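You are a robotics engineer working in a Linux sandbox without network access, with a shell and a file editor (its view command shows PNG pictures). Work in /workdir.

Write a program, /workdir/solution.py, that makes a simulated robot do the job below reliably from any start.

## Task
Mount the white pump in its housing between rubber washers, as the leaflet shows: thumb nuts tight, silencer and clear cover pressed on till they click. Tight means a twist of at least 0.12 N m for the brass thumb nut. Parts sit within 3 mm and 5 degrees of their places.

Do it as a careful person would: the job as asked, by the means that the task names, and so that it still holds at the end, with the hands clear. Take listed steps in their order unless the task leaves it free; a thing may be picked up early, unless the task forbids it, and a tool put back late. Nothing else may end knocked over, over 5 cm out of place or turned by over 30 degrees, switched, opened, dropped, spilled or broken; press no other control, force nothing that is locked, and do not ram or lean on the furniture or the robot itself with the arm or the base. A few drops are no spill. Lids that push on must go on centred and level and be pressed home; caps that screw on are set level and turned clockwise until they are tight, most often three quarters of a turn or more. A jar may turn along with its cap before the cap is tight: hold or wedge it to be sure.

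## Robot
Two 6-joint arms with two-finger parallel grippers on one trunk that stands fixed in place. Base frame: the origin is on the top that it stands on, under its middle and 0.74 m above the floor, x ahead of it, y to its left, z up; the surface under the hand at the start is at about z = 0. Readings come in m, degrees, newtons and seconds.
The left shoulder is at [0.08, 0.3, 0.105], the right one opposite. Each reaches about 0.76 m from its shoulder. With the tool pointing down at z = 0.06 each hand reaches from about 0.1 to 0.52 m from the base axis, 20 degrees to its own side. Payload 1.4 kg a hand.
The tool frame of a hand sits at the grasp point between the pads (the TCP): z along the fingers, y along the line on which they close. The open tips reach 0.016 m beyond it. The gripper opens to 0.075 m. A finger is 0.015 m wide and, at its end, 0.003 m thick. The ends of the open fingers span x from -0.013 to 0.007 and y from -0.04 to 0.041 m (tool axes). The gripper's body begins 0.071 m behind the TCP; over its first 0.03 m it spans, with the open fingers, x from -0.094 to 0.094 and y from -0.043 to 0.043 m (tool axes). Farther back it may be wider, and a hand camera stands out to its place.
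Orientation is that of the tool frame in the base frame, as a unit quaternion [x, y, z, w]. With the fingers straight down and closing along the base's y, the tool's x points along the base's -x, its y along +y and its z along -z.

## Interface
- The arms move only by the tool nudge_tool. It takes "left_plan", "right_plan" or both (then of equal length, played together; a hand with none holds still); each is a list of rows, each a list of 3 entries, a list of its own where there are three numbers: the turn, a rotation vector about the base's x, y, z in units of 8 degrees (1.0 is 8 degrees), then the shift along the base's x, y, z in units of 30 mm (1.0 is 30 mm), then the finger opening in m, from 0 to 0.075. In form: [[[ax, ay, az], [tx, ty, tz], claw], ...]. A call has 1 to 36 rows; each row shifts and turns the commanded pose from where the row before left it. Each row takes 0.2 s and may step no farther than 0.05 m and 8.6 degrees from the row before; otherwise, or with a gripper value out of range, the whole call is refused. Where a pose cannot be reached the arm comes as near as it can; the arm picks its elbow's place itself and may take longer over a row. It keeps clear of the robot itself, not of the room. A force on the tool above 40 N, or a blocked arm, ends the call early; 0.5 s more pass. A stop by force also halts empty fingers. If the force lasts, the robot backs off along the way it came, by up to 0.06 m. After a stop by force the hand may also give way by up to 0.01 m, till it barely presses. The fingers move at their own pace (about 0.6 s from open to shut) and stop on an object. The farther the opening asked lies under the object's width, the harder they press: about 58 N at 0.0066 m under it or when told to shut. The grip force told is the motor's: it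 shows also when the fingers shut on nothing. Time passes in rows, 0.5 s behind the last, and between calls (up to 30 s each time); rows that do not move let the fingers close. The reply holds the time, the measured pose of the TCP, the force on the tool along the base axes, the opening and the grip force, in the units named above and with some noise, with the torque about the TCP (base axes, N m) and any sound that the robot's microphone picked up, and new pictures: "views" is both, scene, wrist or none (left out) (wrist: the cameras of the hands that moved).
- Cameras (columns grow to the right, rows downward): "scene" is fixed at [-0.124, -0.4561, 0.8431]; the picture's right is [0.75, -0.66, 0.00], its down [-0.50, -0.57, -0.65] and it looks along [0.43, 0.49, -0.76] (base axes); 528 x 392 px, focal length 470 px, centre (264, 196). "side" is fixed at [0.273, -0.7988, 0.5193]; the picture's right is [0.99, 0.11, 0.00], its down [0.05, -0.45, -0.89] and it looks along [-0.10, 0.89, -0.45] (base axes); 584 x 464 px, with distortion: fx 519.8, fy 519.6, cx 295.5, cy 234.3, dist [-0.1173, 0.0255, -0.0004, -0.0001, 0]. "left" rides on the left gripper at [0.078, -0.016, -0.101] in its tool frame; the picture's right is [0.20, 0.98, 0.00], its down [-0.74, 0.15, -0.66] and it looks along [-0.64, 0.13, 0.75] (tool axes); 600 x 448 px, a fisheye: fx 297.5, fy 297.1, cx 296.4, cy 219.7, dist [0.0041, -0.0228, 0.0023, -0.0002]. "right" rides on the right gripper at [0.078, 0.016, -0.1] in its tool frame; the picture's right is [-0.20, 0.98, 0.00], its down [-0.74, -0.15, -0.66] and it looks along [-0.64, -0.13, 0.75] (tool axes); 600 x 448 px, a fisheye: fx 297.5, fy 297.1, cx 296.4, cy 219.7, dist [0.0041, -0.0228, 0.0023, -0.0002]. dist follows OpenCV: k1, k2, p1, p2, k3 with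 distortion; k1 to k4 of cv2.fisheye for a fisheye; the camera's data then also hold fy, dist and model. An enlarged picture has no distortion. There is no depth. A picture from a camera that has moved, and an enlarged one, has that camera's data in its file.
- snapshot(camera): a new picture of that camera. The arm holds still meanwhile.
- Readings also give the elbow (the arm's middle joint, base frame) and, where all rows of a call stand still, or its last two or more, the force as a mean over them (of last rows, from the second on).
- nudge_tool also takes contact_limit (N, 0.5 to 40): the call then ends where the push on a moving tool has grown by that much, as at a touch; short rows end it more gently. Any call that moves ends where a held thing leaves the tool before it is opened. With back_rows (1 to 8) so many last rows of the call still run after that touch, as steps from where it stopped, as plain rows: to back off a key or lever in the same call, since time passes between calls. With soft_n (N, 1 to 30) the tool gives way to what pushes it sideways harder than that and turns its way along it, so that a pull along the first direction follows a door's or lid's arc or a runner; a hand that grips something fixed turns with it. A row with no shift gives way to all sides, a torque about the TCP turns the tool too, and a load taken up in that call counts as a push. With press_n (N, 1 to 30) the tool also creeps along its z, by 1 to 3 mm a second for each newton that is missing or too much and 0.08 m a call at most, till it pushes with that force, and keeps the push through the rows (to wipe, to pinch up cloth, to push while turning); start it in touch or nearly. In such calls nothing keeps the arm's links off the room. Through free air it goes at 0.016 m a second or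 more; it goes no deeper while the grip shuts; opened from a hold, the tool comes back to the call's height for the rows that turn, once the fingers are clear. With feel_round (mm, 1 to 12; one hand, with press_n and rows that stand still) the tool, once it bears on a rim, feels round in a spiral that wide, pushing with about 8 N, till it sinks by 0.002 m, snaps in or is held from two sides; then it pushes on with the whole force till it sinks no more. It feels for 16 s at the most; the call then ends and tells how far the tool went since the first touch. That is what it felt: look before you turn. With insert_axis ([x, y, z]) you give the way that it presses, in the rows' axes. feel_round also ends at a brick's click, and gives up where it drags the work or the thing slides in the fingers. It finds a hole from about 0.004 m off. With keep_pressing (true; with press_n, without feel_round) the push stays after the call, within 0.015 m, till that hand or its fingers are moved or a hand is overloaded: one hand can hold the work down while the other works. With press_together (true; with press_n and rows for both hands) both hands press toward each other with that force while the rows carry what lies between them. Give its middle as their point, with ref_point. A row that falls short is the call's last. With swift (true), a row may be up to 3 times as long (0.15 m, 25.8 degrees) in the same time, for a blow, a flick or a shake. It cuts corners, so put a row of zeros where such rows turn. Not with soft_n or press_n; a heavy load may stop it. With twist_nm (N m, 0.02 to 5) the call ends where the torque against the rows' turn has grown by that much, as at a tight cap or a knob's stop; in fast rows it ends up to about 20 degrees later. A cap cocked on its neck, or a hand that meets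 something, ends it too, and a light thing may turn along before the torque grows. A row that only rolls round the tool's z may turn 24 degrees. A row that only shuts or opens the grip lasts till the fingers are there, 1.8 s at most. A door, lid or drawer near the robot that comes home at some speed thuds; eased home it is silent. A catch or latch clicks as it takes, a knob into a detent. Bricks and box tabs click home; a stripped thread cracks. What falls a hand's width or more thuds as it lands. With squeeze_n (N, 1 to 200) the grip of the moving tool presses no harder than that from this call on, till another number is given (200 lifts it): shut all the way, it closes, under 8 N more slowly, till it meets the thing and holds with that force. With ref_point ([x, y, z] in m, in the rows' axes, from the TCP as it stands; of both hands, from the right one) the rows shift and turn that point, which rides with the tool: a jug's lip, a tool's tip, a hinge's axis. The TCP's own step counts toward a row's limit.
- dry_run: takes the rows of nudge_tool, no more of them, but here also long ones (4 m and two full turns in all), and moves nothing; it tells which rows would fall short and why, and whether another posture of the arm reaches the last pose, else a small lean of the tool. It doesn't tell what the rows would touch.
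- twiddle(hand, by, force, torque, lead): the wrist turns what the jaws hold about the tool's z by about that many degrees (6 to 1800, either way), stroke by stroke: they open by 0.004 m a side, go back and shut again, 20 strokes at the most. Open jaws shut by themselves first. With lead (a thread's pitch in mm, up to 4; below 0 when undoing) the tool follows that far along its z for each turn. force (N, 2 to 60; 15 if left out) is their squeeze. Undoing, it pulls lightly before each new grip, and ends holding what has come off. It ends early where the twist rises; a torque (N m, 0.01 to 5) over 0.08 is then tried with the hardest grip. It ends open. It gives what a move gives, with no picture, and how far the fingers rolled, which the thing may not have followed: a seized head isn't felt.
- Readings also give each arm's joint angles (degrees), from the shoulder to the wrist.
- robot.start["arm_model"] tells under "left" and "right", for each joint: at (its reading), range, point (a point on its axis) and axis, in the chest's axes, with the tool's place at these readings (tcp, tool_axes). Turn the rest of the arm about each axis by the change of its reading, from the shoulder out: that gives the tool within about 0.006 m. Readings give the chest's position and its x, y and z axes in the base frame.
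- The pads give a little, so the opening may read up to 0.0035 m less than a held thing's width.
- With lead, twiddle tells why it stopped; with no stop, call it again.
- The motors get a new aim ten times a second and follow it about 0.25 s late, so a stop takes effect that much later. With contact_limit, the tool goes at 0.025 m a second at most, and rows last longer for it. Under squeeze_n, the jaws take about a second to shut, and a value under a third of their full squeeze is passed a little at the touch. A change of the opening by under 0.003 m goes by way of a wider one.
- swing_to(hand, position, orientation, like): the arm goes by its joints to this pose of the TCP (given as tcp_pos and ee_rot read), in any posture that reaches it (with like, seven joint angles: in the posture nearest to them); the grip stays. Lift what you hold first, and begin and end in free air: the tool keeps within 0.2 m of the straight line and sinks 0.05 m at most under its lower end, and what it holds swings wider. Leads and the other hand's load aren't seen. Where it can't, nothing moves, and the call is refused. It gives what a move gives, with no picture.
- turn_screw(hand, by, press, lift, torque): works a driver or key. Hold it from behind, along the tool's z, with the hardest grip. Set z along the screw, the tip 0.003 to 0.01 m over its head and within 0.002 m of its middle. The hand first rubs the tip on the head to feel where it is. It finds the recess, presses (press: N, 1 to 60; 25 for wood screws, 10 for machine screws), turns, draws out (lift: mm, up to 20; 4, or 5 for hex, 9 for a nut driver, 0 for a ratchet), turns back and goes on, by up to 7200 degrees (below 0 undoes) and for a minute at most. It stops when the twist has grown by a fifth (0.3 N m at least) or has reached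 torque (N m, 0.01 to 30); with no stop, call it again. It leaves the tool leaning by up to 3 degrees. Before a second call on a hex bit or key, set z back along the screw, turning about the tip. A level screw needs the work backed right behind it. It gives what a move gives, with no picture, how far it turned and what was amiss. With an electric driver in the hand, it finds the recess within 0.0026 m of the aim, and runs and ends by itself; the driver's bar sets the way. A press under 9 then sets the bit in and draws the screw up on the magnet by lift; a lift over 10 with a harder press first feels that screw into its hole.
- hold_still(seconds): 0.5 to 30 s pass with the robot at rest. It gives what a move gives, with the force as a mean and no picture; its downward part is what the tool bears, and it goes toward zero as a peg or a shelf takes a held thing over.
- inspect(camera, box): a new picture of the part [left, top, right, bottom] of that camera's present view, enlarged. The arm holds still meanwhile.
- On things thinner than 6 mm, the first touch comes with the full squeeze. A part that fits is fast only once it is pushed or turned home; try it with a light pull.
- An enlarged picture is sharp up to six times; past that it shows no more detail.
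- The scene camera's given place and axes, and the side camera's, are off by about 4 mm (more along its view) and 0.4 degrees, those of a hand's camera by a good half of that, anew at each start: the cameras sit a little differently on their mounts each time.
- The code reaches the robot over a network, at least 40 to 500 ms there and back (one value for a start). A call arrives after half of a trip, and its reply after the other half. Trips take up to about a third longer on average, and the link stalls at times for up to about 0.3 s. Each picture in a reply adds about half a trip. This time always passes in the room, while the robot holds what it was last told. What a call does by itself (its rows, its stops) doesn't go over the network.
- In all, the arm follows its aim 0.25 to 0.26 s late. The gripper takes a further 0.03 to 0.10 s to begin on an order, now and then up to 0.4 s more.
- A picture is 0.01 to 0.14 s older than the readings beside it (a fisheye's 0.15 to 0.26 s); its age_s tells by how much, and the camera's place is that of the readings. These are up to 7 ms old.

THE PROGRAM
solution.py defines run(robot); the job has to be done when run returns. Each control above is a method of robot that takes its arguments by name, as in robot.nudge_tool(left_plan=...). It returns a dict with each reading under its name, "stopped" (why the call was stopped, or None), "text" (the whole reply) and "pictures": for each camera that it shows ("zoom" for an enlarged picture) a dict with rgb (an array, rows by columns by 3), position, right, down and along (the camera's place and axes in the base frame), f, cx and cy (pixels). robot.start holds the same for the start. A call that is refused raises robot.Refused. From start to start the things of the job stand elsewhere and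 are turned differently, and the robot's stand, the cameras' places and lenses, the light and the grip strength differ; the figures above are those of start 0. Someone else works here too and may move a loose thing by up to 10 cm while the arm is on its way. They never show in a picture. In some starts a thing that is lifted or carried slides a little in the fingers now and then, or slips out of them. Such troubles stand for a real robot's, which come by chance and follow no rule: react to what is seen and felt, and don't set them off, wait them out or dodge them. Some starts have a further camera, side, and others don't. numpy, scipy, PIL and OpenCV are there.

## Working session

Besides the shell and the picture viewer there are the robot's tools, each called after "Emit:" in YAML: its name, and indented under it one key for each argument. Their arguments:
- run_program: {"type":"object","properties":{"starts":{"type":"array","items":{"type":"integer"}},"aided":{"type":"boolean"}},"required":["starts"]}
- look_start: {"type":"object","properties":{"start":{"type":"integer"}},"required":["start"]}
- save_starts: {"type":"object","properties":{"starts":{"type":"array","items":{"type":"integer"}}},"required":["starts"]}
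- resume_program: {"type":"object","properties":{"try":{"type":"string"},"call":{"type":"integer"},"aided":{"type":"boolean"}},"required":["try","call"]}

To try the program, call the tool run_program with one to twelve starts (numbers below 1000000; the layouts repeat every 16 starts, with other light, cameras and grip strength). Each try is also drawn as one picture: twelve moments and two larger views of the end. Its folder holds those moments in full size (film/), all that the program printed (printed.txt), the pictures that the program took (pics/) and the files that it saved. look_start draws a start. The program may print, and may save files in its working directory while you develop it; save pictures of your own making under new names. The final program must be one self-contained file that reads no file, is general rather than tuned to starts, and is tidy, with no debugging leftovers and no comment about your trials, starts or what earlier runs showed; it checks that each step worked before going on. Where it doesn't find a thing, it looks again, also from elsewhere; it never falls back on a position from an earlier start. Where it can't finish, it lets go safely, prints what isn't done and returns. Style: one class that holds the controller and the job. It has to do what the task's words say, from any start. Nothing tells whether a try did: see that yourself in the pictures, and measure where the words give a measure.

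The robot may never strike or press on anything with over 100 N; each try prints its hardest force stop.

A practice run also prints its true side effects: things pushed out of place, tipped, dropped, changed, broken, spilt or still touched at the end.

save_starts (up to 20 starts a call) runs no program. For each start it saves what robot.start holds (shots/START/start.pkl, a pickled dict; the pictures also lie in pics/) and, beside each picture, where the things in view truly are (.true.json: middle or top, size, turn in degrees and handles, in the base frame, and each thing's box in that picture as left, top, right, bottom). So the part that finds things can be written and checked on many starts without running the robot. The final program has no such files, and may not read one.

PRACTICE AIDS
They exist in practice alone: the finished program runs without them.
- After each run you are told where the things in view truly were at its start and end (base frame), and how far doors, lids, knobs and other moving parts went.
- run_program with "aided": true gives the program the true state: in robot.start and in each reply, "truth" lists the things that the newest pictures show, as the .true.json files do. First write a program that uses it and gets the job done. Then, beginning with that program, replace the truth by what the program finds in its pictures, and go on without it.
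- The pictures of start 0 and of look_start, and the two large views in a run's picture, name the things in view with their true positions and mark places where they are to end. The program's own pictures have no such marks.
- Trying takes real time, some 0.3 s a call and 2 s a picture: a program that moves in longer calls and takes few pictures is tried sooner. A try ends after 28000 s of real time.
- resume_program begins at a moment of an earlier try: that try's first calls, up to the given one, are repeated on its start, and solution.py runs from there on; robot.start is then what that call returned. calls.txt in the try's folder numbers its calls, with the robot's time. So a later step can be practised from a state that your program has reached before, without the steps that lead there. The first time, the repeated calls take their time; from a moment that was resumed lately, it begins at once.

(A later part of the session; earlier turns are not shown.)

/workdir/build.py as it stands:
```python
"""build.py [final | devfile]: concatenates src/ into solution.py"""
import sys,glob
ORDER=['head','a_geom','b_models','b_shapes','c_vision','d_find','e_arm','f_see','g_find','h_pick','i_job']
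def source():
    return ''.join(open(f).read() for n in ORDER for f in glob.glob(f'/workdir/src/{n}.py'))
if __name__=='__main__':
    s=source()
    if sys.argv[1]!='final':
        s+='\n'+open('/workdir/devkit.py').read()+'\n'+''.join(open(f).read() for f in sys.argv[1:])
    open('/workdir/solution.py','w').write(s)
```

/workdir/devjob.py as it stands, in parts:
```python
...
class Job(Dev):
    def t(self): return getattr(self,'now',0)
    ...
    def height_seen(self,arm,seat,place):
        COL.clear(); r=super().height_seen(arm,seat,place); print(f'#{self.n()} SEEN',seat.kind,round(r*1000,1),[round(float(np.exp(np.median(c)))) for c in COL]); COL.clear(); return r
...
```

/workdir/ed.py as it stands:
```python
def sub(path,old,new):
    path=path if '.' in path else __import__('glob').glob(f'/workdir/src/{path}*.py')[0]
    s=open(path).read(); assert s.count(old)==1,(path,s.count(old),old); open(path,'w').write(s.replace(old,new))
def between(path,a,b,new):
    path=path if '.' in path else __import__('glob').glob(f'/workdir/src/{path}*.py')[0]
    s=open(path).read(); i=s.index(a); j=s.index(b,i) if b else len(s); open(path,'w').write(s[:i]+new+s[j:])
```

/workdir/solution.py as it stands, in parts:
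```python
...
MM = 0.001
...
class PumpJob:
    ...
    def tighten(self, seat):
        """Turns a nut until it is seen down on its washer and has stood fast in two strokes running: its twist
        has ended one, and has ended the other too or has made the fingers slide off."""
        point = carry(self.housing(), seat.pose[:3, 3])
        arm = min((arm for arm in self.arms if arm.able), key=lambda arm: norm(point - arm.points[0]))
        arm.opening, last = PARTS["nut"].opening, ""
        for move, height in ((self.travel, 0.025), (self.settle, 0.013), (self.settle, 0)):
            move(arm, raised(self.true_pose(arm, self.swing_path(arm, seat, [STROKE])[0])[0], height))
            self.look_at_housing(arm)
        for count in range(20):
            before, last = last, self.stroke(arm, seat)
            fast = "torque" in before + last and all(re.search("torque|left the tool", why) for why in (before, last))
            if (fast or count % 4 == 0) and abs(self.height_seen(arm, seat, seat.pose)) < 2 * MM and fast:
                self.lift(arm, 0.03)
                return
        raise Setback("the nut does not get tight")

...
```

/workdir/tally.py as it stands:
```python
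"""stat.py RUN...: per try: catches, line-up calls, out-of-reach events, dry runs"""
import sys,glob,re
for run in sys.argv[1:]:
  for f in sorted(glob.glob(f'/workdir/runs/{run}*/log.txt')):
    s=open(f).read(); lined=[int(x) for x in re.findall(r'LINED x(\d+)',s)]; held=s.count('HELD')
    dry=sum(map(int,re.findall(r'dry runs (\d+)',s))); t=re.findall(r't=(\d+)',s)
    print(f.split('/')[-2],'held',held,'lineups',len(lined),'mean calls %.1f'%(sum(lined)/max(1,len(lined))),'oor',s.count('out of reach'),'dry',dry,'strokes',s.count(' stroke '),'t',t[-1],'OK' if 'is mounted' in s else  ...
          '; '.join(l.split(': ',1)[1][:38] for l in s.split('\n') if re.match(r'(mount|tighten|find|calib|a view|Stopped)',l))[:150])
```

```bash
cd /workdir; python tally.py 032 2>&1 | tail -30; cat tmp/f.sh; cat lg.sh; grep -n -B12 -A6 "do not get about" runs/032_start81/log.txt | cut -c1-190
```

```text
032_start80 held 12 lineups 12 mean calls 7.2 oor 0 dry 17 strokes 33 t 846 OK | the cover is not where it was
032_start81 held 12 lineups 13 mean calls 8.5 oor 2 dry 28 strokes 34 t 1009 OK | the fingers do not get about the part
032_start82 held 12 lineups 12 mean calls 7.1 oor 3 dry 8 strokes 33 t 811 OK | the pump is not where it was; the fingers do not get about the part
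032_start83 held 12 lineups 12 mean calls 6.2 oor 3 dry 203 strokes 33 t 1043 OK | the pump is not where it was; the fingers do not get about the part
032_start84 held 12 lineups 12 mean calls 8.1 oor 0 dry 9 strokes 34 t 880 OK | 
032_start85 held 12 lineups 12 mean calls 8.2 oor 0 dry 11 strokes 33 t 875 OK | 
032_start86 held 12 lineups 12 mean calls 8.5 oor 0 dry 9 strokes 33 t 806 OK | 
032_start87 held 12 lineups 12 mean calls 5.0 oor 0 dry 10 strokes 33 t 968 OK | 
032_start88 held 12 lineups 12 mean calls 4.7 oor 0 dry 13 strokes 33 t 848 OK | 
032_start89 held 12 lineups 12 mean calls 8.6 oor 0 dry 12 strokes 34 t 944 OK | 
032_start90 held 12 lineups 16 mean calls 7.8 oor 1 dry 8 strokes 33 t 962 OK | 
032_start91 held 12 lineups 12 mean calls 5.4 oor 0 dry 18 strokes 35 t 889 OK | 
f () 
{ 
    grep -v "^#[0-9]*   \|TEXT stops so far\|housing right\|housing left\|would fall short" runs/$1/log.txt | awk -v a=$2 -v b=$3 '{n=$1; sub("#","",n); if ($1 ~ /^#/) cur=n+0; if (cur>=a && cur<=b) print}' | cut -c1-180;
    echo
}
#!/bin/bash
# lg.sh RUN [pattern]: the main lines of a run's log
grep -E "${2:-STATE|GRIP|SINK|SEEN|LINED|stopped|TEXT|^[a-zA-Z]|FAILED}" /workdir/runs/$1*/log.txt | cut -c1-${W:-170}
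180-#185 SINK to 78.9: z 81.6 [-0.3  0.6 11.4]mm [ 0.2  0.  -0.2]deg strain [ 0.3 -0.6 -2.7] F [0.2, -1.6, 0.8] w 0.0175 
181-#186 SINK to 68.2: z 70.2 [-0.  -0.6  0. ]mm [-0.3 -0.2 -0.1]deg strain [ 0.4 -0.  -4.7] F [2.7, -2.9, 3.4] w 0.0175 
182-#190 housing left 0.78/0.78 [0.7 0.4 0.1]mm [-0.  -0.1  0.1]deg 
183-#190 SEEN washer 0.0 [47, 155]
184-#190 STATE == 9 mount a washer t=287 real=441
185-#191 GRIP washer [221.8 257.8   6.7]  left yaw -15 tilt 0 dry runs 1 
186-#193   washer_s 0.75/1.00 x3 warm 0.26 1.00 L41 at [219.4 265.9   9.3] moved [-2.4  8.1 -1.9]mm [ 0.8  0.4 -0. ]deg
187-#194 settle x1 [-1.  -0.7  1. ]mm [0.2 0.3 0.2]deg
188-#195   washer_s 0.65/1.00 x3 warm 0.25 1.00 L34 at [218.6 265.7   9.2] moved [-0.8 -0.2 -0. ]mm [0.3 0.3 0. ]deg
189-  #196 TEXT left hand out of reach, approached as far as the arm can: row 1 (row 1: the arm would meet the robot's body; short by 0.004 m and 0.0 degrees)
190-  #197 TEXT left hand out of reach, approached as far as the arm can: row 1 (row 1: the arm would meet the robot's body; short by 0.003 m and 0.0 degrees)
191-#198 settle x3 [0.6 0.1 4.4]mm [0.2 0.2 0.2]deg
192:mount a washer: the fingers do not get about the part
193-#201   nut_s 0.12/1.00 x3 warm 1.41 1.00 L152 at [225.9 287.7   5.9] moved [-4.1 -2.3 -0.1]mm [ 0.  -0.1 -0. ]deg
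194-#201   nut_s_26_-35 0.22/1.00 x3 warm 1.43 1.00 L152 at [224.  285.9  10.4] moved 
195-#201   nut_s_50_29 0.22/1.00 x3 warm 1.39 1.00 L155 at [229.3 288.    6.9] moved 
196-#201   nut_s_27_56 0.17/1.00 x3 warm 1.39 1.00 L156 at [228.1 286.5  10.2] moved 
197-#201   nut_s_29_110 0.17/1.00 x3 warm 1.42 1.00 L155 at [223.  287.7   9.8] moved 
198-#201   nut_s_31_-155 0.19/1.00 x3 warm 1.42 1.00 L153 at [226.3 286.4   9.4] moved 
```

View /workdir/runs/032_start83/film.png

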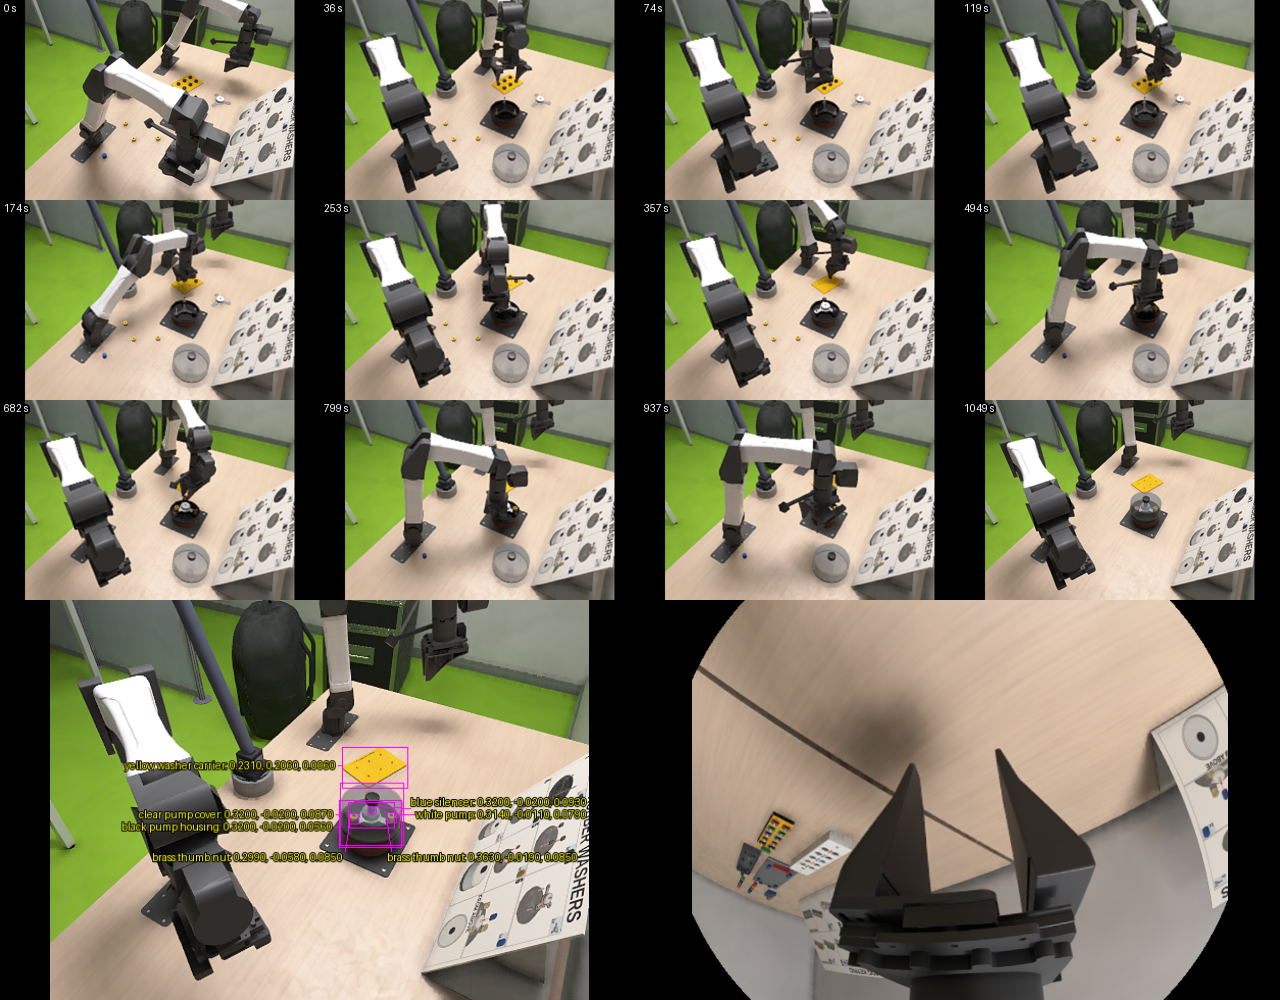

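```bash
cd /workdir && for s in 82 83; do echo == $s; grep -n -B10 -A0 "do not get about" runs/032_start$s/log.txt | cut -c1-190; grep "GRIP sil" runs/032_start$s/log.txt; done; grep -E "SINK|LINED|STIR|STATE" runs/032_start90/log.txt | cut -c1-170 | head -80
```

```text
== 82
406-#436 STATE == 16 mount a silencer t=730 real=1196
407-  #437 TEXT right hand would fall short: row 9, 10 (row 9: the arm would meet the robot's body; short by 0.008 m and 0.0 degrees; no clear posture reaches the las
408-#438 GRIP silencer [ 174.9 -257.4    2.5]  right yaw 5 tilt 0 dry runs 2 
409-#441   silencer_s 0.76/1.00 x3 warm -0.92 1.00 L85 at [ 170.8 -256.3    7.8] moved [-4.1  1.1 -2.7]mm [-0.2  0.   0. ]deg
410-#444 settle x3 [ 0.1 -0.5 -1.1]mm [-0.   0.2  0. ]deg
411-#445   silencer_s 0.76/1.00 x3 warm -0.91 1.00 L59 at [ 169.6 -256.1    7.7] moved [-1.3  0.2 -0.1]mm [-0.   0.3 -0. ]deg
412-  #446 TEXT right hand out of reach, approached as far as the arm can: row 1 (row 1: the arm would meet the robot's body; short by 0.003 m and 0.0 degrees)
413-  #447 TEXT right hand out of reach, approached as far as the arm can: row 1 (row 1: the arm would meet the robot's body; short by 0.005 m and 0.0 degrees)
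414-  #448 TEXT right hand out of reach, approached as far as the arm can: row 1 (row 1: the arm would meet the robot's body; short by 0.005 m and 0.0 degrees)
415-#448 settle x3 [0.1 1.  6.5]mm [ 0.2 -0.4  0.1]deg
416:mount a silencer: the fingers do not get about the part
#438 GRIP silencer [ 174.9 -257.4    2.5]  right yaw 5 tilt 0 dry runs 2 
#452 GRIP silencer [ 169.5 -256.1   -0.3]  right yaw 82 tilt 0 dry runs 1 
== 83
435-  #456 TEXT right hand would fall short: row 11, 12 (row 11: the arm would meet the robot's body; short by 0.024 m and 0.0 degrees; no clear posture reaches the l
436-  #457 TEXT right hand would fall short: row 10, 11 (row 10: the arm would meet the robot's body; short by 0.035 m and 2.0 degrees; no clear posture reaches the l
437-#457 GRIP silencer [ 153.2 -339.6    2.1]  right yaw -53 tilt 0 dry runs 19 
438-#460   silencer_s 0.78/1.00 x3 warm -1.06 1.00 L111 at [ 150.  -339.2    8.4] moved [-3.3  0.3 -1.7]mm [-0.4  0.7 -0. ]deg
439-#461 settle x1 [-0.2 -0.4  0.2]mm [ 0.   0.3 -0.1]deg
440-#462   silencer_s 0.74/1.00 x3 warm -1.03 1.00 L90 at [ 150.  -339.     8.4] moved [-0.   0.2 -0. ]mm [ 0.1  0.2 -0. ]deg
441-  #463 TEXT right hand out of reach, approached as far as the arm can: row 1 (row 1: the arm would meet the robot's body; short by 0.009 m and 0.0 degrees)
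442-  #464 TEXT right hand out of reach, approached as far as the arm can: row 1 (row 1: the arm would meet the robot's body; short by 0.007 m and 0.0 degrees)
443-  #465 TEXT right hand out of reach, approached as far as the arm can: row 1 (row 1: the arm would meet the robot's body; short by 0.006 m and 0.0 degrees)
444-#465 settle x3 [-1.  -0.1  9.4]mm [ 0.   0.3 -0.1]deg
445:mount a silencer: the fingers do not get about the part
#457 GRIP silencer [ 153.2 -339.6    2.1]  right yaw -53 tilt 0 dry runs 19 
#666 GRIP silencer [ 149.9 -339.     0.4]  right yaw -54 tilt -24 dry runs 165 
#0 STATE == 0 calibrate the right camera t=0 real=0
#1 STATE == 1 calibrate the left camera t=0 real=2
#2 STATE == 2 find the housing t=0 real=4
#23 STATE == 3 mount a washer t=44 real=56
#64 LINED x9 [-0.2  0.5 -1.6]mm [-0.1 -0.1  0.1]deg
#65 SINK to 78.9: z 87.9 [-2.4 -1.3 29.1]mm [-0.2  0.1 -0.2]deg strain [ 2.4  1.2 -9. ] F [3.6, 3.0, 4.1] w 0.0168 
#66 STIR z 87.7
#67 SINK to 81.9: z 85.8 [-0.4 -1.4 27. ]mm [ 0.4  0.3 -0.2]deg strain [  2.7   2.7 -12.9] F [3.0, 3.6, 4.0] w 0.0168 
#82 LINED x13 [-0.3 -0.2  2.9]mm [-0.   0.   0.4]deg
#83 SINK to 78.9: z 87.6 [-1.9 -1.4 28.8]mm [ 0.3 -0.3 -0. ]deg strain [ 2.   1.4 -8.7] F [2.2, 1.0, 4.1] w 0.0168 
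#84 STIR z 87.7
#85 SINK to 81.9: z 87.5 [-2.3 -0.7 28.7]mm [ 0.2 -0.1  0. ]deg strain [  4.4   2.2 -14.3] F [-1.3, -1.2, 4.7] w 0.0168 
#90 LINED x3 [-0.4  0.2  1.4]mm [ 0.2 -0.1 -0. ]deg
#91 SINK to 78.9: z 86.4 [-0.1  0.3 27.6]mm [ 0.2 -0.1 -0.1]deg strain [ 0.1 -0.3 -7.5] F [3.5, 2.4, 4.9] w 0.0168 
#92 STIR z 76.0
#93 SINK to 56.8: z 58.7 [-0.2 -0.1 -0.1]mm [-0.1  0.2 -0. ]deg strain [ 0.3 -0.2 -9.4] F [3.5, 3.3, 2.5] w 0.0168 
#97 STATE == 4 mount a washer t=148 real=220
#118 LINED x9 [-0.7  0.3 -0.9]mm [ 0.2  0.3 -0.1]deg
#119 SINK to 78.9: z 87.8 [-0.2  0.3 29. ]mm [-0.7 -0.5 -0.1]deg strain [ 0.3 -0.5 -8.9] F [3.2, -4.4, 4.4] w 0.0178 
#120 STIR z 78.8
#121 SINK to 56.8: z 59.1 [-0.4  0.3  0.3]mm [-0.  -0.1  0.3]deg strain [  0.7  -0.9 -11.2] F [2.4, -2.6, 2.3] w 0.0178 
#125 STATE == 5 mount a washer t=197 real=281
#146 LINED x11 [ 0.5 -0.2  1.8]mm [-0.1  0.   0.1]deg
#147 SINK to 78.9: z 79.1 [ 0.7  0.2 20.3]mm [0.2 0.  0. ]deg strain [-0.7 -0.1 -0.2] F [-2.6, 2.6, -0.7] w 0.0176 
#148 SINK to 56.8: z 58.7 [ 0.2 -0.7 -0.1]mm [-0.3 -0.4 -0.1]deg strain [-0.8  0.5 -2.1] F [2.3, -3.4, 2.2] w 0.0176 
#152 STATE == 6 mount a pump t=238 real=343
#167 LINED x5 [ 0.7  0.  -1.3]mm [ 0.3 -0.   0. ]deg
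#168 SINK to 78.9: z 79.6 [ 0.3  0.7 11.8]mm [ 0.2 -0.1  0. ]deg strain [-0.2 -0.6 -0.7] F [2.9, -1.9, 1.7] w 0.0348 
#169 SINK to 65.8: z 68.3 [-1.  -0.3  0.5]mm [-0.3 -0.  -0. ]deg strain [ 0.8 -0.4 -3.2] F [3.7, -3.9, 3.4] w 0.0348 
#173 STATE == 7 mount a washer t=273 real=386
#201 LINED x15 [ 0.5  0.1 -0. ]mm [-0.1 -0.1  0. ]deg
#202 SINK to 78.9: z 87.4 [-6.5 -6.4 17.2]mm [-1.1  0.9  0.1]deg strain [ 6.4  5.9 -8.5] F [4.3, 3.5, 4.4] w 0.018 
#203 STIR z 87.5
#204 SINK to 81.9: z 86.7 [-5.8 -5.2 16.5]mm [-1.1  0.9  0.2]deg strain [ 12.1  10.7 -13.3] F [1.1, 1.0, 5.3] w 0.018 
#221 LINED x15 [ 0.2 -0.1  0.7]mm [-0.1  0.   0.1]deg
#222 SINK to 78.9: z 87.1 [-1.5 -1.7 16.9]mm [-0.3  0.2  0. ]deg strain [ 1.5  1.5 -8.2] F [3.7, 3.1, 6.6] w 0.018 
#223 STIR z 87.2
#224 SINK to 81.9: z 86.5 [-2.  -1.4 16.3]mm [-0.2  0.3 -0. ]deg strain [  3.4   2.8 -12.8] F [-10.7, -11.1, 0.6] w 0.018 
#235 LINED x9 [-0.1  0.4  2.5]mm [ 0.3 -0.3 -0. ]deg
#236 SINK to 78.9: z 85.6 [-0.4  0.  15.4]mm [ 0.6 -0.7 -0.1]deg strain [ 0.6  0.1 -6.7] F [3.2, 2.7, 3.8] w 0.018 
#237 STIR z 76.4
#238 SINK to 68.2: z 70.2 [ 0.1  0.  -0. ]mm [-0.1 -0.2 -0.2]deg strain [ 0.6  0.1 -8.7] F [5.6, 6.0, 3.5] w 0.018 
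#242 STATE == 8 mount a washer t=374 real=556
#258 LINED x4 [ 0.2 -0.5 -0.4]mm [-0.1  0.  -0. ]deg
#259 SINK to 78.9: z 86.4 [-0.3  0.7 16.2]mm [-0.2 -0.3  0.1]deg strain [ 0.4 -0.8 -7.5] F [2.7, -2.5, 5.1] w 0.0172 
#260 STIR z 74.6
#261 SINK to 68.2: z 70.4 [-0.2  0.2  0.2]mm [-0.3 -0.2 -0. ]deg strain [ 0.6 -1.1 -9.7] F [2.5, -2.5, 1.5] w 0.0172 
#265 STATE == 9 mount a washer t=416 real=626
#285 LINED x8 [-0.   0.1 -1.2]mm [0.2 0.1 0.1]deg
#286 SINK to 78.9: z 83.4 [-0.3  1.4 13.2]mm [-0.3 -0.   0.1]deg strain [ 0.3 -1.5 -4.5] F [1.1, -1.9, 0.7] w 0.0176 
#287 SINK to 68.2: z 70.3 [0.3 1.4 0.1]mm [-0.3 -0.3  0.1]deg strain [ 0.  -3.  -6.6] F [2.2, -3.1, 3.2] w 0.0176 
#291 STATE == 10 mount a nut t=455 real=685
#307 LINED x4 [ 0.5  0.4 -1.1]mm [-0.   0.1  0. ]deg
#308 SINK to 78.9: z 83.4 [0.  0.1 4.2]mm [-0.1  0.2  0.1]deg strain [-0.1 -0.1 -4.5] F [2.4, 3.0, 2.0] w 0.0164 
#312 STATE == 11 mount a nut t=494 real=743
#327 LINED x5 [ 0.3 -0.  -1.1]mm [0.2 0.  0.1]deg
#328 SINK to 78.9: z 83.6 [0.  0.5 4.4]mm [ 0.1 -0.  -0. ]deg strain [-0.  -0.5 -4.7] F [2.4, -2.2, 3.2] w 0.016 
#332 STATE == 12 mount a nut t=530 real=789
#353 LINED x6 [-0.4  0.   0.2]mm [ 0.3 -0.1 -0.1]deg
#354 SINK to 78.9: z 83.0 [-1.  -0.4  3.8]mm [ 0.6 -0.2  0. ]deg strain [ 1.1  0.5 -4.1] F [2.4, 2.4, 2.9] w 0.0168 
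#358 STATE == 13 tighten a nut t=571 real=838
#405 STATE == 14 tighten a nut t=675 real=984
#451 STATE == 15 tighten a nut t=784 real=1167
#497 STATE == 16 mount a silencer t=895 real=1344
#516 LINED x5 [ 0.5 -0.1 -0. ]mm [ 0.1 -0.1 -0.1]deg
#517 SINK to 81.8: z 84.4 [ 0.3  0.1 -0.6]mm [ 0.1 -0.1 -0. ]deg strain [-0.3 -0.1 -2.6] F [2.8, 1.7, 2.2] w 0.0148 CLICK
#521 STATE == 17 mount a cover t=932 real=1388
#535 LINED x4 [ 0.7 -0.5 -1.6]mm [-0.4  0.3 -0.1]deg
#536 SINK to 48.4: z 52.1 [ 0.1 -1.   0.6]mm [-0.1  0.1  0.1]deg strain [-0.1  0.9 -3.7] F [1.8, 2.3, 1.3] w 0.0268 
#537 SINK to 47.5: z 51.1 [-0.1 -0.2 -0.4]mm [ 0.1 -0.1  0. ]deg strain [ 0.1  1.2 -7.3] F [3.8, 3.8, 3.3] w 0.0268 CLICK
#541 STATE == 18 take the hands clear t=962 real=1425
```

```bash
cd /workdir && for s in 80 81 82 83 84 85 86 87 88 89 90 91; do echo -n "$s: "; grep -E "stroke|STATE.*tighten|SEEN nut" runs/032_start$s/log.txt | awk '{ if ($2=="STATE") printf " || "; else if ($2=="SEEN") printf "[%s]",$4; else if ($0 ~ /TORQUE/) printf "T"; else if ($0 ~ /LEFT/) printf "L"; else printf "."}'; echo; done; grep -h "stopped:" runs/032_start80/log.txt | cut -c1-220 | head
```

```text
80: [4.6][5.6][5.2] || .[5.5]....[3.4]....[1.5]TT[1.6] || .[4.1]....[2.5]....[0.6]TT[-0.6] || .[4.1]....[2.3]....[0.5]TT[1.1]
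81: [5.2][5.3][5.2] || .[5.1]....[3.0]....[1.6]TT[0.8] || .[4.3]....[2.5]....[0.3].TT[0.1] || .[4.4]....[2.7]....[0.5]TT[0.9]
82: [4.6][5.2][5.6] || .[5.1]....[3.0]....[1.0]TT[0.6] || .[4.0]....[2.1]....[0.7]TT[-0.2] || .[4.1]....[2.4]....[0.5]TT[0.5]
83: [4.4][5.7][5.9] || .[5.2]....[3.4]....[2.0]TT[1.9] || .[4.0]....[2.0]....[0.5]TT[-0.4] || .[4.2]....[2.2]....[0.4]TT[1.2]
84: [4.9][5.3][5.0] || .[4.8]....[2.9]....[1.3]TT[0.6] || .[4.5]....[2.4]....[0.7].TT[0.8] || .[4.4]....[2.4]....[0.6]TT[0.2]
85: [4.2][5.9][5.1] || .[5.4]....[3.4]....[1.6]TT[1.5] || .[4.7]....[2.8]....[0.9]TT[-0.0] || .[4.4]....[2.5]....[0.6]TT[0.6]
86: [4.5][5.6][5.3] || .[4.7]....[3.3]....[1.7]TT[0.7] || .[4.8]....[2.6]....[0.7]TT[0.5] || .[4.3]....[2.7]....[0.8]TT[0.5]
87: [4.9][5.2][5.0] || .[4.7]....[3.2]....[1.4]TT[0.6] || .[4.3]....[2.4]....[0.8]TT[-0.4] || .[4.2]....[2.3]....[0.4]TT[0.8]
88: [4.6][5.0][5.6] || .[5.1]....[4.0]....[2.4]TT[1.6] || .[4.7]....[2.5]....[0.6]TT[0.2] || .[4.1]....[2.5]....[0.6]TT[0.5]
89: [4.4][4.7][5.3] || .[4.9]....[3.0]....[1.9]TT[0.9] || .[4.3]....[2.6]....[0.7].TT[-0.2] || .[4.3]....[2.3]....[0.6]TT[0.7]
90: [4.4][5.4][4.9] || .[4.7]....[3.0]....[1.6]TT[0.8] || .[4.0]....[2.8]....[1.0]TT[-0.5] || .[4.3]....[2.2]....[0.5]TT[0.2]
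91: [4.6][5.8][5.4] || .[5.0]....[3.4]....[1.4]TT[2.3]T[1.4] || .[3.8]....[2.5]....[1.1]TT[-0.5] || .[4.1]....[2.1]....[0.3].TT[0.7]
  #334 nudge_tool stopped: stopped in row 11 (right hand): the torque grew by the amount asked; the commanded pose is now the measured one
  #337 nudge_tool stopped: stopped in row 4 (right hand): the torque grew by the amount asked; the commanded pose is now the measured one
  #380 nudge_tool stopped: stopped in row 12 (left hand): the torque grew by the amount asked; the commanded pose is now the measured one
  #384 nudge_tool stopped: stopped in row 3 (left hand): the torque grew by the amount asked; the commanded pose is now the measured one
  #425 nudge_tool stopped: stopped in row 11 (right hand): the torque grew by the amount asked; the commanded pose is now the measured one
  #429 nudge_tool stopped: stopped in row 3 (right hand): the torque grew by the amount asked; the commanded pose is now the measured one
```

```bash
cd /workdir && awk '{n=$1; sub("#","",n); if ($1 ~ /^#/) cur=n+0; if (cur>=173 && cur<=240) print}' runs/032_start90/log.txt | grep -v "would fall short" | cut -c1-170
```

```text
#173 housing left 0.77/0.80 [0.4 0.4 0.2]mm [-0.   0.2  0.1]deg 
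#173   pump 0.79/0.89 warm 0.07 1.00 L159 at [320.  -29.4  80.8] moved [-0.7 -0.3 -1. ]mm [ 0.2  0.1 -0. ]deg
#173 SEEN pump 1.0 []
#173 STATE == 7 mount a washer t=273 real=386
#173 GRIP washer [197.3 149.1   5.4]  right yaw -2 tilt 0 dry runs 0 
#177   washer_s 0.74/1.00 x3 warm 0.24 1.00 L38 at [197.5 155.8  13. ] moved [0.3 6.7 3.2]mm [ 0.6 -0.  -0. ]deg
#178 settle x1 [ 0.7 -0.1 -2.2]mm [-0.4  0.1 -0. ]deg
#179   washer_s 0.70/1.00 x3 warm 0.20 1.00 L36 at [196.8 155.7  13.1] moved [-0.7 -0.1  0.1]mm [0.3 0.2 0. ]deg
#182 settle x3 [ 0.2  1.4 -1.3]mm [ 0.1 -0.   0. ]deg
#185   washer 0.69/0.77 warm 0.20 1.00 L34 at [196.4 154.7  38.7] moved [ 0.2 -0.1 -0.1]mm [ 0.1 -0.2 -0. ]deg
#185   washer_s 0.69/0.77 x3 warm 0.20 1.00 L34 at [196.4 154.7  38.6] moved [ 0.3 -0.1 -0.1]mm [ 0.1 -0.3 -0. ]deg
#185 HELD w 0.018 [ 0.2 -0.1 16.4]mm [-0.5  0.2 -2. ]deg
#187 housing right 0.76/0.74 [-0.5  0.2 -0.5]mm [ 0.6  0.1 -0.1]deg 
#187   washer 0.56/0.72 warm 0.20 1.00 L17 at [372.1 -21.  112.6] moved [ 0.  0. -0.]mm [-0.  0.  0.]deg
#187   washer_s 0.58/0.73 x3 warm 0.20 1.00 L17 at [373.4 -20.3 110.9] moved [ 1.4  0.8 -1.8]mm [ 0.4 -0.6 -0. ]deg
#190 settle x3 [-0.4  1.7 -1. ]mm [-0.  -0.2  0. ]deg
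#191 housing right 0.78/0.73 [ 0.8 -0.2 -0.4]mm [-0.2 -0.  -0. ]deg 
#191   washer 0.57/0.72 warm 0.20 1.00 L17 at [364.6 -27.9  95.4] moved [-0.   0.1 -0. ]mm [-0.  0.  0.]deg
#191   washer_s 0.59/0.72 x3 warm 0.20 1.00 L17 at [363.8 -28.1  96.3] moved [-0.9 -0.2  0.9]mm [-0.6  1.7 -0.1]deg
#194 settle x3 [ 0.6 -2.2 -0.9]mm [-0.3  0.1 -0.1]deg
#195 housing right 0.80/0.74 [-0.1  0.2 -0.3]mm [-0.1  0.   0. ]deg 
#195   washer 0.58/0.72 warm 0.21 1.00 L17 at [364.3 -31.6  95.4] moved [-0.  0. -0.]mm [-0.  0.  0.]deg
#195   washer_s 0.58/0.72 x3 warm 0.20 1.00 L17 at [365.3 -31.1  93.9] moved [ 1.1  0.5 -1.6]mm [ 0.1 -0.4  0. ]deg
  #196 TEXT right hand out of reach, approached as far as the arm can: row 1 (row 1: joint 4 at its end (1 is at the shoulder); short by 0.005 m and 0.0 degrees)
#198 settle x3 [-0.  -1.5 -1.5]mm [-0.3  0.1 -0.2]deg
#199 housing right 0.79/0.74 [ 0.3 -0.2 -0.3]mm [-0.1 -0.  -0.1]deg 
#199   washer 0.60/0.71 warm 0.21 1.00 L17 at [363.9 -30.8  95.7] moved [ 0. -0. -0.]mm [-0.  0.  0.]deg
#199   washer_s 0.58/0.73 x3 warm 0.21 1.00 L17 at [365.4 -30.2  93.5] moved [ 1.6  0.6 -2.2]mm [ 0.3 -0.9 -0. ]deg
#200 settle x1 [ 0.6 -0.3 -0. ]mm [-0.1 -0.1  0. ]deg
#201 housing right 0.78/0.74 [-0.1 -0.2  0. ]mm [-0.  0. -0.]deg 
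#201   washer 0.53/0.72 warm 0.20 1.00 L16 at [364.4 -29.6  96.9] moved [ 0.  0. -0.]mm [-0.  0.  0.]deg
#201   washer_s 0.54/0.73 x2 warm 0.20 1.00 L16 at [365.6 -29.1  95.2] moved [ 1.2  0.6 -1.7]mm [ 0.4 -0.7  0. ]deg
#201 LINED x15 [ 0.5  0.1 -0. ]mm [-0.1 -0.1  0. ]deg
#202 SINK to 78.9: z 87.4 [-6.5 -6.4 17.2]mm [-1.1  0.9  0.1]deg strain [ 6.4  5.9 -8.5] F [4.3, 3.5, 4.4] w 0.018 
#203 STIR z 87.5
#204 SINK to 81.9: z 86.7 [-5.8 -5.2 16.5]mm [-1.1  0.9  0.2]deg strain [ 12.1  10.7 -13.3] F [1.1, 1.0, 5.3] w 0.018 
#207 housing right 0.80/0.76 [ 0.8 -0.6  0.2]mm [-0.1  0.  -0.1]deg 
#207   washer 0.58/0.72 warm 0.20 1.00 L19 at [356.4 -35.2  99.6] moved [ 0. -0. -0.]mm [-0.  0.  0.]deg
#207   washer_s 0.59/0.72 x3 warm 0.20 1.00 L19 at [357.3 -34.8  98.3] moved [ 0.9  0.4 -1.4]mm [ 0.2 -0.5  0. ]deg
#210 settle x3 [0.2 0.6 1.3]mm [ 0.2 -0.  -0.1]deg
#211 housing right 0.80/0.75 [-0.3  0.2  0.5]mm [ 0. -0. -0.]deg 
#211   washer 0.55/0.71 warm 0.21 1.00 L17 at [363.6 -28.7  98.7] moved [-0.  0. -0.]mm [-0.  0.  0.]deg
#211   washer_s 0.55/0.73 x3 warm 0.21 1.00 L17 at [365.4 -28.   96.2] moved [ 1.9  0.8 -2.5]mm [ 0.5 -1.3 -0. ]deg
#213 settle x2 [-0.2 -0.4 -0.4]mm [-0.   0.2  0.1]deg
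#214 housing right 0.80/0.75 [-0.9  0.2  0.1]mm [-0.   0.1  0.1]deg 
#214   washer 0.56/0.72 warm 0.21 1.00 L17 at [362.5 -30.3  96.1] moved [ 0. -0. -0.]mm [-0.  0.  0.]deg
#214   washer_s 0.55/0.72 x3 warm 0.21 1.00 L17 at [362.2 -30.3  96.4] moved [-0.3 -0.1  0.3]mm [-0.3  0.9 -0.1]deg
#217 settle x3 [2.  0.9 4.4]mm [ 0.4 -0.6 -0.1]deg
#218 housing right 0.78/0.76 [ 0.1  0.3 -0. ]mm [ 0.1 -0.1  0.1]deg 
#218   washer 0.58/0.72 warm 0.20 1.00 L18 at [365.1 -28.7 100.8] moved [ 0. -0. -0.]mm [-0.  0.  0.]deg
#218   washer_s 0.59/0.74 x3 warm 0.21 1.00 L18 at [366.8 -28.   98.5] moved [ 1.8  0.8 -2.4]mm [ 0.5 -1.3 -0. ]deg
#220 settle x2 [ 0.1 -0.1  0.6]mm [-0.1 -0.1 -0. ]deg
#221 housing right 0.79/0.75 [-0.2 -0.3 -0. ]mm [-0.1  0.1 -0. ]deg 
#221   washer 0.57/0.72 warm 0.21 1.00 L16 at [363.6 -30.   97.6] moved [-0.  0. -0.]mm [-0.  0.  0.]deg
#221   washer_s 0.58/0.73 x3 warm 0.21 1.00 L16 at [364.7 -29.5  96. ] moved [ 1.1  0.5 -1.6]mm [ 0.3 -0.7  0. ]deg
#221 LINED x15 [ 0.2 -0.1  0.7]mm [-0.1  0.   0.1]deg
#222 SINK to 78.9: z 87.1 [-1.5 -1.7 16.9]mm [-0.3  0.2  0. ]deg strain [ 1.5  1.5 -8.2] F [3.7, 3.1, 6.6] w 0.018 
#223 STIR z 87.2
#224 SINK to 81.9: z 86.5 [-2.  -1.4 16.3]mm [-0.2  0.3 -0. ]deg strain [  3.4   2.8 -12.8] F [-10.7, -11.1, 0.6] w 0.018 
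#227 housing right 0.79/0.74 [-0.2  0.6 -0.2]mm [ 0.  -0.   0.1]deg 
#227   washer 0.60/0.72 warm 0.20 1.00 L17 at [364.9 -28.8  96.3] moved [-0.  0. -0.]mm [-0.  0.  0.]deg
#227   washer_s 0.58/0.71 x3 warm 0.20 1.00 L17 at [364.5 -29.   96.8] moved [-0.5 -0.1  0.5]mm [-0.4  0.9 -0. ]deg
#230 settle x3 [-0.8 -0.9  0.5]mm [-0.1  0.2 -0. ]deg
#231 housing right 0.79/0.75 [-0.3 -0.6 -0.1]mm [-0.1  0.1 -0. ]deg 
#231   washer 0.58/0.72 warm 0.21 1.00 L18 at [361.7 -31.5  97.1] moved [ 0. -0. -0.]mm [-0.  0.  0.]deg
#231   washer_s 0.59/0.72 x3 warm 0.21 1.00 L18 at [361.  -31.7  98.1] moved [-0.8 -0.3  1. ]mm [-0.4  1.5 -0.1]deg
#234 settle x3 [-0.3  0.2  2.1]mm [ 0.2 -0.2 -0. ]deg
#235 housing right 0.80/0.75 [ 0.  -0.3  0.4]mm [ 0.  -0.1  0. ]deg 
#235   washer 0.57/0.71 warm 0.21 1.00 L18 at [363.2 -29.6  99.4] moved [-0.  0. -0.]mm [-0.  0.  0.]deg
#235   washer_s 0.57/0.73 x3 warm 0.20 1.00 L18 at [364.9 -28.9  97.1] moved [ 1.8  0.8 -2.4]mm [ 0.7 -1.6 -0. ]deg
#235 LINED x9 [-0.1  0.4  2.5]mm [ 0.3 -0.3 -0. ]deg
#236 SINK to 78.9: z 85.6 [-0.4  0.  15.4]mm [ 0.6 -0.7 -0.1]deg strain [ 0.6  0.1 -6.7] F [3.2, 2.7, 3.8] w 0.018 
#237 STIR z 76.4
#238 SINK to 68.2: z 70.2 [ 0.1  0.  -0. ]mm [-0.1 -0.2 -0.2]deg strain [ 0.6  0.1 -8.7] F [5.6, 6.0, 3.5] w 0.018 
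```

```bash
cd /workdir && grep -E "SEEN nut|stroke" runs/032_start91/log.txt | sed -n 4,22p | cut -c1-150; ls runs/032_start91/fit | grep nut | sed -n 1,80p | tr '\n' ' '
```

```text
#288 stroke  tip [0.7 2.  4.2] lean 0.9 yaw -156
#289 SEEN nut 5.0 []
#292 stroke  tip [-0.2  0.2  4.8] lean 1.3 yaw -156
#294 stroke  tip [-0.3 -0.5  4.6] lean 0.8 yaw -155
#297 stroke  tip [1.  0.1 5. ] lean 0.9 yaw -156
#300 stroke  tip [ 0.1 -1.   4.7] lean 1.0 yaw -156
#301 SEEN nut 3.4 []
#305 stroke  tip [0.4 1.3 4.8] lean 1.0 yaw -156
#308 stroke  tip [-0.3  0.3  5. ] lean 0.8 yaw -156
#310 stroke  tip [-0.6 -0.5  4.5] lean 0.9 yaw -156
#313 stroke  tip [-0.5 -0.5  5.6] lean 1.2 yaw -156
#314 SEEN nut 1.4 []
#318 stroke row 11 TORQUE tip [-1.9 -1.6  6.5] lean 1.1 yaw -129
#322 stroke row 3  TORQUE tip [-1.8 -2.1  4.4] lean 0.5 yaw 64
#323 SEEN nut 2.3 []
#327 stroke row 3  TORQUE tip [-0.   1.1  5.4] lean 0.3 yaw 67
#328 SEEN nut 1.4 []
#337 stroke  tip [-0.   0.8  4. ] lean 0.5 yaw -159
#338 SEEN nut 3.8 []
0032_nut_s.jpg 0033_nut_s.jpg 0034_nut_s.jpg 0035_nut_s.jpg 0044_nut_s.jpg 0218_nut_s.jpg 0220_nut_s.jpg 0226_nut.jpg 0226_nut_s.jpg 0228_nut.jpg 0228_nut_s.jpg 0232_nut.jpg 0232_nut_s.jpg 0234_nut.jpg 0234_nut_s.jpg 0239_nut.jpg 0241_nut_s.jpg 0244_nut_s.jpg 0248_nut.jpg 0248_nut_s.jpg 0250_nut.jpg 0250_nut_s.jpg 0253_nut.jpg 0253_nut_s.jpg 0258_nut.jpg 0261_nut_s.jpg 0263_nut_s.jpg 0268_nut.jpg 0268_nut_s.jpg 0270_nut.jpg 0270_nut_s.jpg 0272_nut.jpg 0272_nut_s.jpg 0277_nut.jpg 0289_nut.jpg 0301_nut.jpg 0314_nut.jpg 0323_nut.jpg 0328_nut.jpg 0338_nut.jpg 0349_nut.jpg 0360_nut.jpg 0367_nut.jpg 0383_nut.jpg 0393_nut.jpg 0406_nut.jpg 0419_nut.jpg 
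```

```bash
cd /workdir && grep -l "slipped" runs/0[12]*/printed.txt runs/03[02]*/printed.txt | while read f; do echo "$f: $(grep slipped $f | cut -c1-80 | tr '\n' ';')"; done; ls runs/032_start91 | grep -v state_; cat runs/032_start91/printed.txt; tail -3 runs/032_start91/calls.txt
```

```text
runs/023_start59/printed.txt: mount a nut: the nut slipped out of the fingers;
runs/029_start49/printed.txt: mount a washer: the washer slipped out of the fingers;mount a washer: the washer slipped out of the fingers;
runs/029_start50/printed.txt: mount a washer: the washer slipped out of the fingers;mount a washer: the washer slipped out of the fingers;
runs/029_start52/printed.txt: mount a washer: the washer slipped out of the fingers;mount a washer: the washer slipped out of the fingers;
runs/029_start54/printed.txt: mount a washer: the washer slipped out of the fingers;mount a washer: the washer slipped out of the fingers;mount a nut: the nut slipped out of the fingers;mount a nut: the nut slipped out of the fingers;
runs/029_start55/printed.txt: mount a washer: the washer slipped out of the fingers;mount a washer: the washer slipped out of the fingers;mount a nut: the nut slipped out of the fingers;mount a nut: the nut slipped out of the fingers;mount a silencer: the silencer slipped out of the fingers;
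runs/029_start57/printed.txt: mount a washer: the washer slipped out of the fingers;mount a washer: the washer slipped out of the fingers;mount a nut: the nut slipped out of the fingers;mount a nut: the nut slipped out of the fingers;mount a nut: the nut slipped out of the fingers;mount a silencer: the silencer slipped out of the fingers;
runs/029_start58/printed.txt: mount a washer: the washer slipped out of the fingers;mount a pump: the pump slipped out of the fingers;
runs/029_start59/printed.txt: mount a washer: the washer slipped out of the fingers;mount a pump: the pump slipped out of the fingers;mount a washer: the washer slipped out of the fingers;mount a nut: the nut slipped out of the fingers;mount a nut: the nut slipped out of the fingers;mount a silencer: the silencer slipped out of the fingers;
runs/030_start49/printed.txt: mount a washer: the washer slipped out of the fingers;mount a washer: the washer slipped out of the fingers;mount a nut: the nut slipped out of the fingers;mount a nut: the nut slipped out of the fingers;mount a nut: the nut slipped out of the fingers;mount a nut: the nut slipped out of the fingers;mount a nut: the nut slipped out of the fingers;mount a silencer: the silencer slipped out of the fingers;
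runs/030_start50/printed.txt: mount a washer: the washer slipped out of the fingers;mount a washer: the washer slipped out of the fingers;mount a nut: the nut slipped out of the fingers;mount a nut: the nut slipped out of the fingers;mount a silencer: the silencer slipped out of the fingers;
runs/030_start52/printed.txt: mount a washer: the washer slipped out of the fingers;mount a washer: the washer slipped out of the fingers;mount a nut: the nut slipped out of the fingers;mount a nut: the nut slipped out of the fingers;mount a nut: the nut slipped out of the fingers;mount a silencer: the silencer slipped out of the fingers;
runs/030_start54/printed.txt: mount a washer: the washer slipped out of the fingers;mount a washer: the washer slipped out of the fingers;mount a nut: the nut slipped out of the fingers;mount a nut: the nut slipped out of the fingers;mount a silencer: the silencer slipped out of the fingers;
runs/030_start58/printed.txt: mount a washer: the washer slipped out of the fingers;mount a washer: the washer slipped out of the fingers;mount a nut: the nut slipped out of the fingers;mount a nut: the nut slipped out of the fingers;mount a silencer: the silencer slipped out of the fingers;
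runs/030_start60/printed.txt: mount a washer: the washer slipped out of the fingers;mount a washer: the washer slipped out of the fingers;mount a nut: the nut slipped out of the fingers;mount a nut: the nut slipped out of the fingers;mount a silencer: the silencer slipped out of the fingers;
runs/030_start61/printed.txt: mount a washer: the washer slipped out of the fingers;mount a washer: the washer slipped out of the fingers;mount a nut: the nut slipped out of the fingers;mount a nut: the nut slipped out of the fingers;mount a silencer: the silencer slipped out of the fingers;
runs/030_start62/printed.txt: mount a washer: the washer slipped out of the fingers;mount a washer: the washer slipped out of the fingers;mount a nut: the nut slipped out of the fingers;mount a nut: the nut slipped out of the fingers;mount a silencer: the silencer slipped out of the fingers;
runs/030_start63/printed.txt: mount a washer: the washer slipped out of the fingers;mount a washer: the washer slipped out of the fingers;mount a nut: the nut slipped out of the fingers;mount a nut: the nut slipped out of the fingers;mount a silencer: the silencer slipped out of the fingers;
runs/030_start64/printed.txt: mount a washer: the washer slipped out of the fingers;mount a washer: the washer slipped out of the fingers;mount a nut: the nut slipped out of the fingers;mount a nut: the nut slipped out of the fingers;mount a silencer: the silencer slipped out of the fingers;
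calls.txt
film
film.png
fit
log.pkl
log.txt
pics
printed.txt
solution.py
The pump is mounted.
calls 461 pics 133 real 1383 cpu 54
458 888.9 s nudge_tool
459 889.3 s inspect
460 895.1 s nudge_tool
```

```bash
cd /workdir && for f in runs/0*/; do n=$(cat $f/log.txt $f/printed.txt 2>/dev/null | grep -i "left the tool\|leaves the tool" | grep -v stroke | sort -u | cut -c1-110 | tr '\n' '|'); [ -n "$n" ] && echo "$f $n" | cut -c1-330; done | head -50
```

```text
runs/021_start18/   #338 nudge_tool stopped: stopped in row 7 (right hand): the held thing left the tool; the commanded pose is |  #342 nudge_tool stopped: stopped in row 7 (right hand): the held thing left the tool; the commanded pose is |  #346 nudge_tool stopped: stopped in row 7 (right hand): the held thing left the tool; th
runs/021_start27/   #417 nudge_tool stopped: stopped in row 6 (right hand): the held thing left the tool; the commanded pose is |
runs/023_start59/   #295 nudge_tool stopped: stopped in row 8 (right hand): the held thing left the tool; the commanded pose is |
runs/029_start57/   #256 nudge_tool stopped: stopped in row 5 (right hand): the held thing left the tool; the commanded pose is |
runs/029_start58/   #167 nudge_tool stopped: stopped in row 10 (left hand): the held thing left the tool; the commanded pose is |
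runs/029_start59/   #237 nudge_tool stopped: stopped in row 5 (left hand): the held thing left the tool; the commanded pose is n|
runs/030_start49/   #333 nudge_tool stopped: stopped in row 5 (right hand): the held thing left the tool; the commanded pose is |  #406 nudge_tool stopped: stopped in row 17 (left hand): the held thing left the tool; the commanded pose is |  #502 nudge_tool stopped: stopped in row 10 (right hand): the held thing left the tool; t
runs/031_start73/   #295 nudge_tool stopped: stopped in row 5 (right hand): the held thing left the tool; the commanded pose is |
```

```bash
cd /workdir && PYTHONPATH=. python - <<'E'
from ed import *
sub('i_',"abs(self.height_seen(arm, seat, seat.pose)) < 2 * MM and fast","abs(self.height_seen(arm, seat, seat.pose)) < 3 * MM and fast")
E
cat > x16.py <<'E'
_steps=Job.steps
def steps(self):
    s=_steps(self); t=[x for x in s if x[0]=='tighten a nut']; i=s.index(t[-1])+1
    return s[:i]+[('tighten a nut again',t[0][1])]+s[i:]
Job.steps=steps
E
python build.py devjob.py x16.py && grep -n "3 \* MM and fast" solution.py
```

```text
1395:            if (fast or count % 4 == 0) and abs(self.height_seen(arm, seat, seat.pose)) < 3 * MM and fast:
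```

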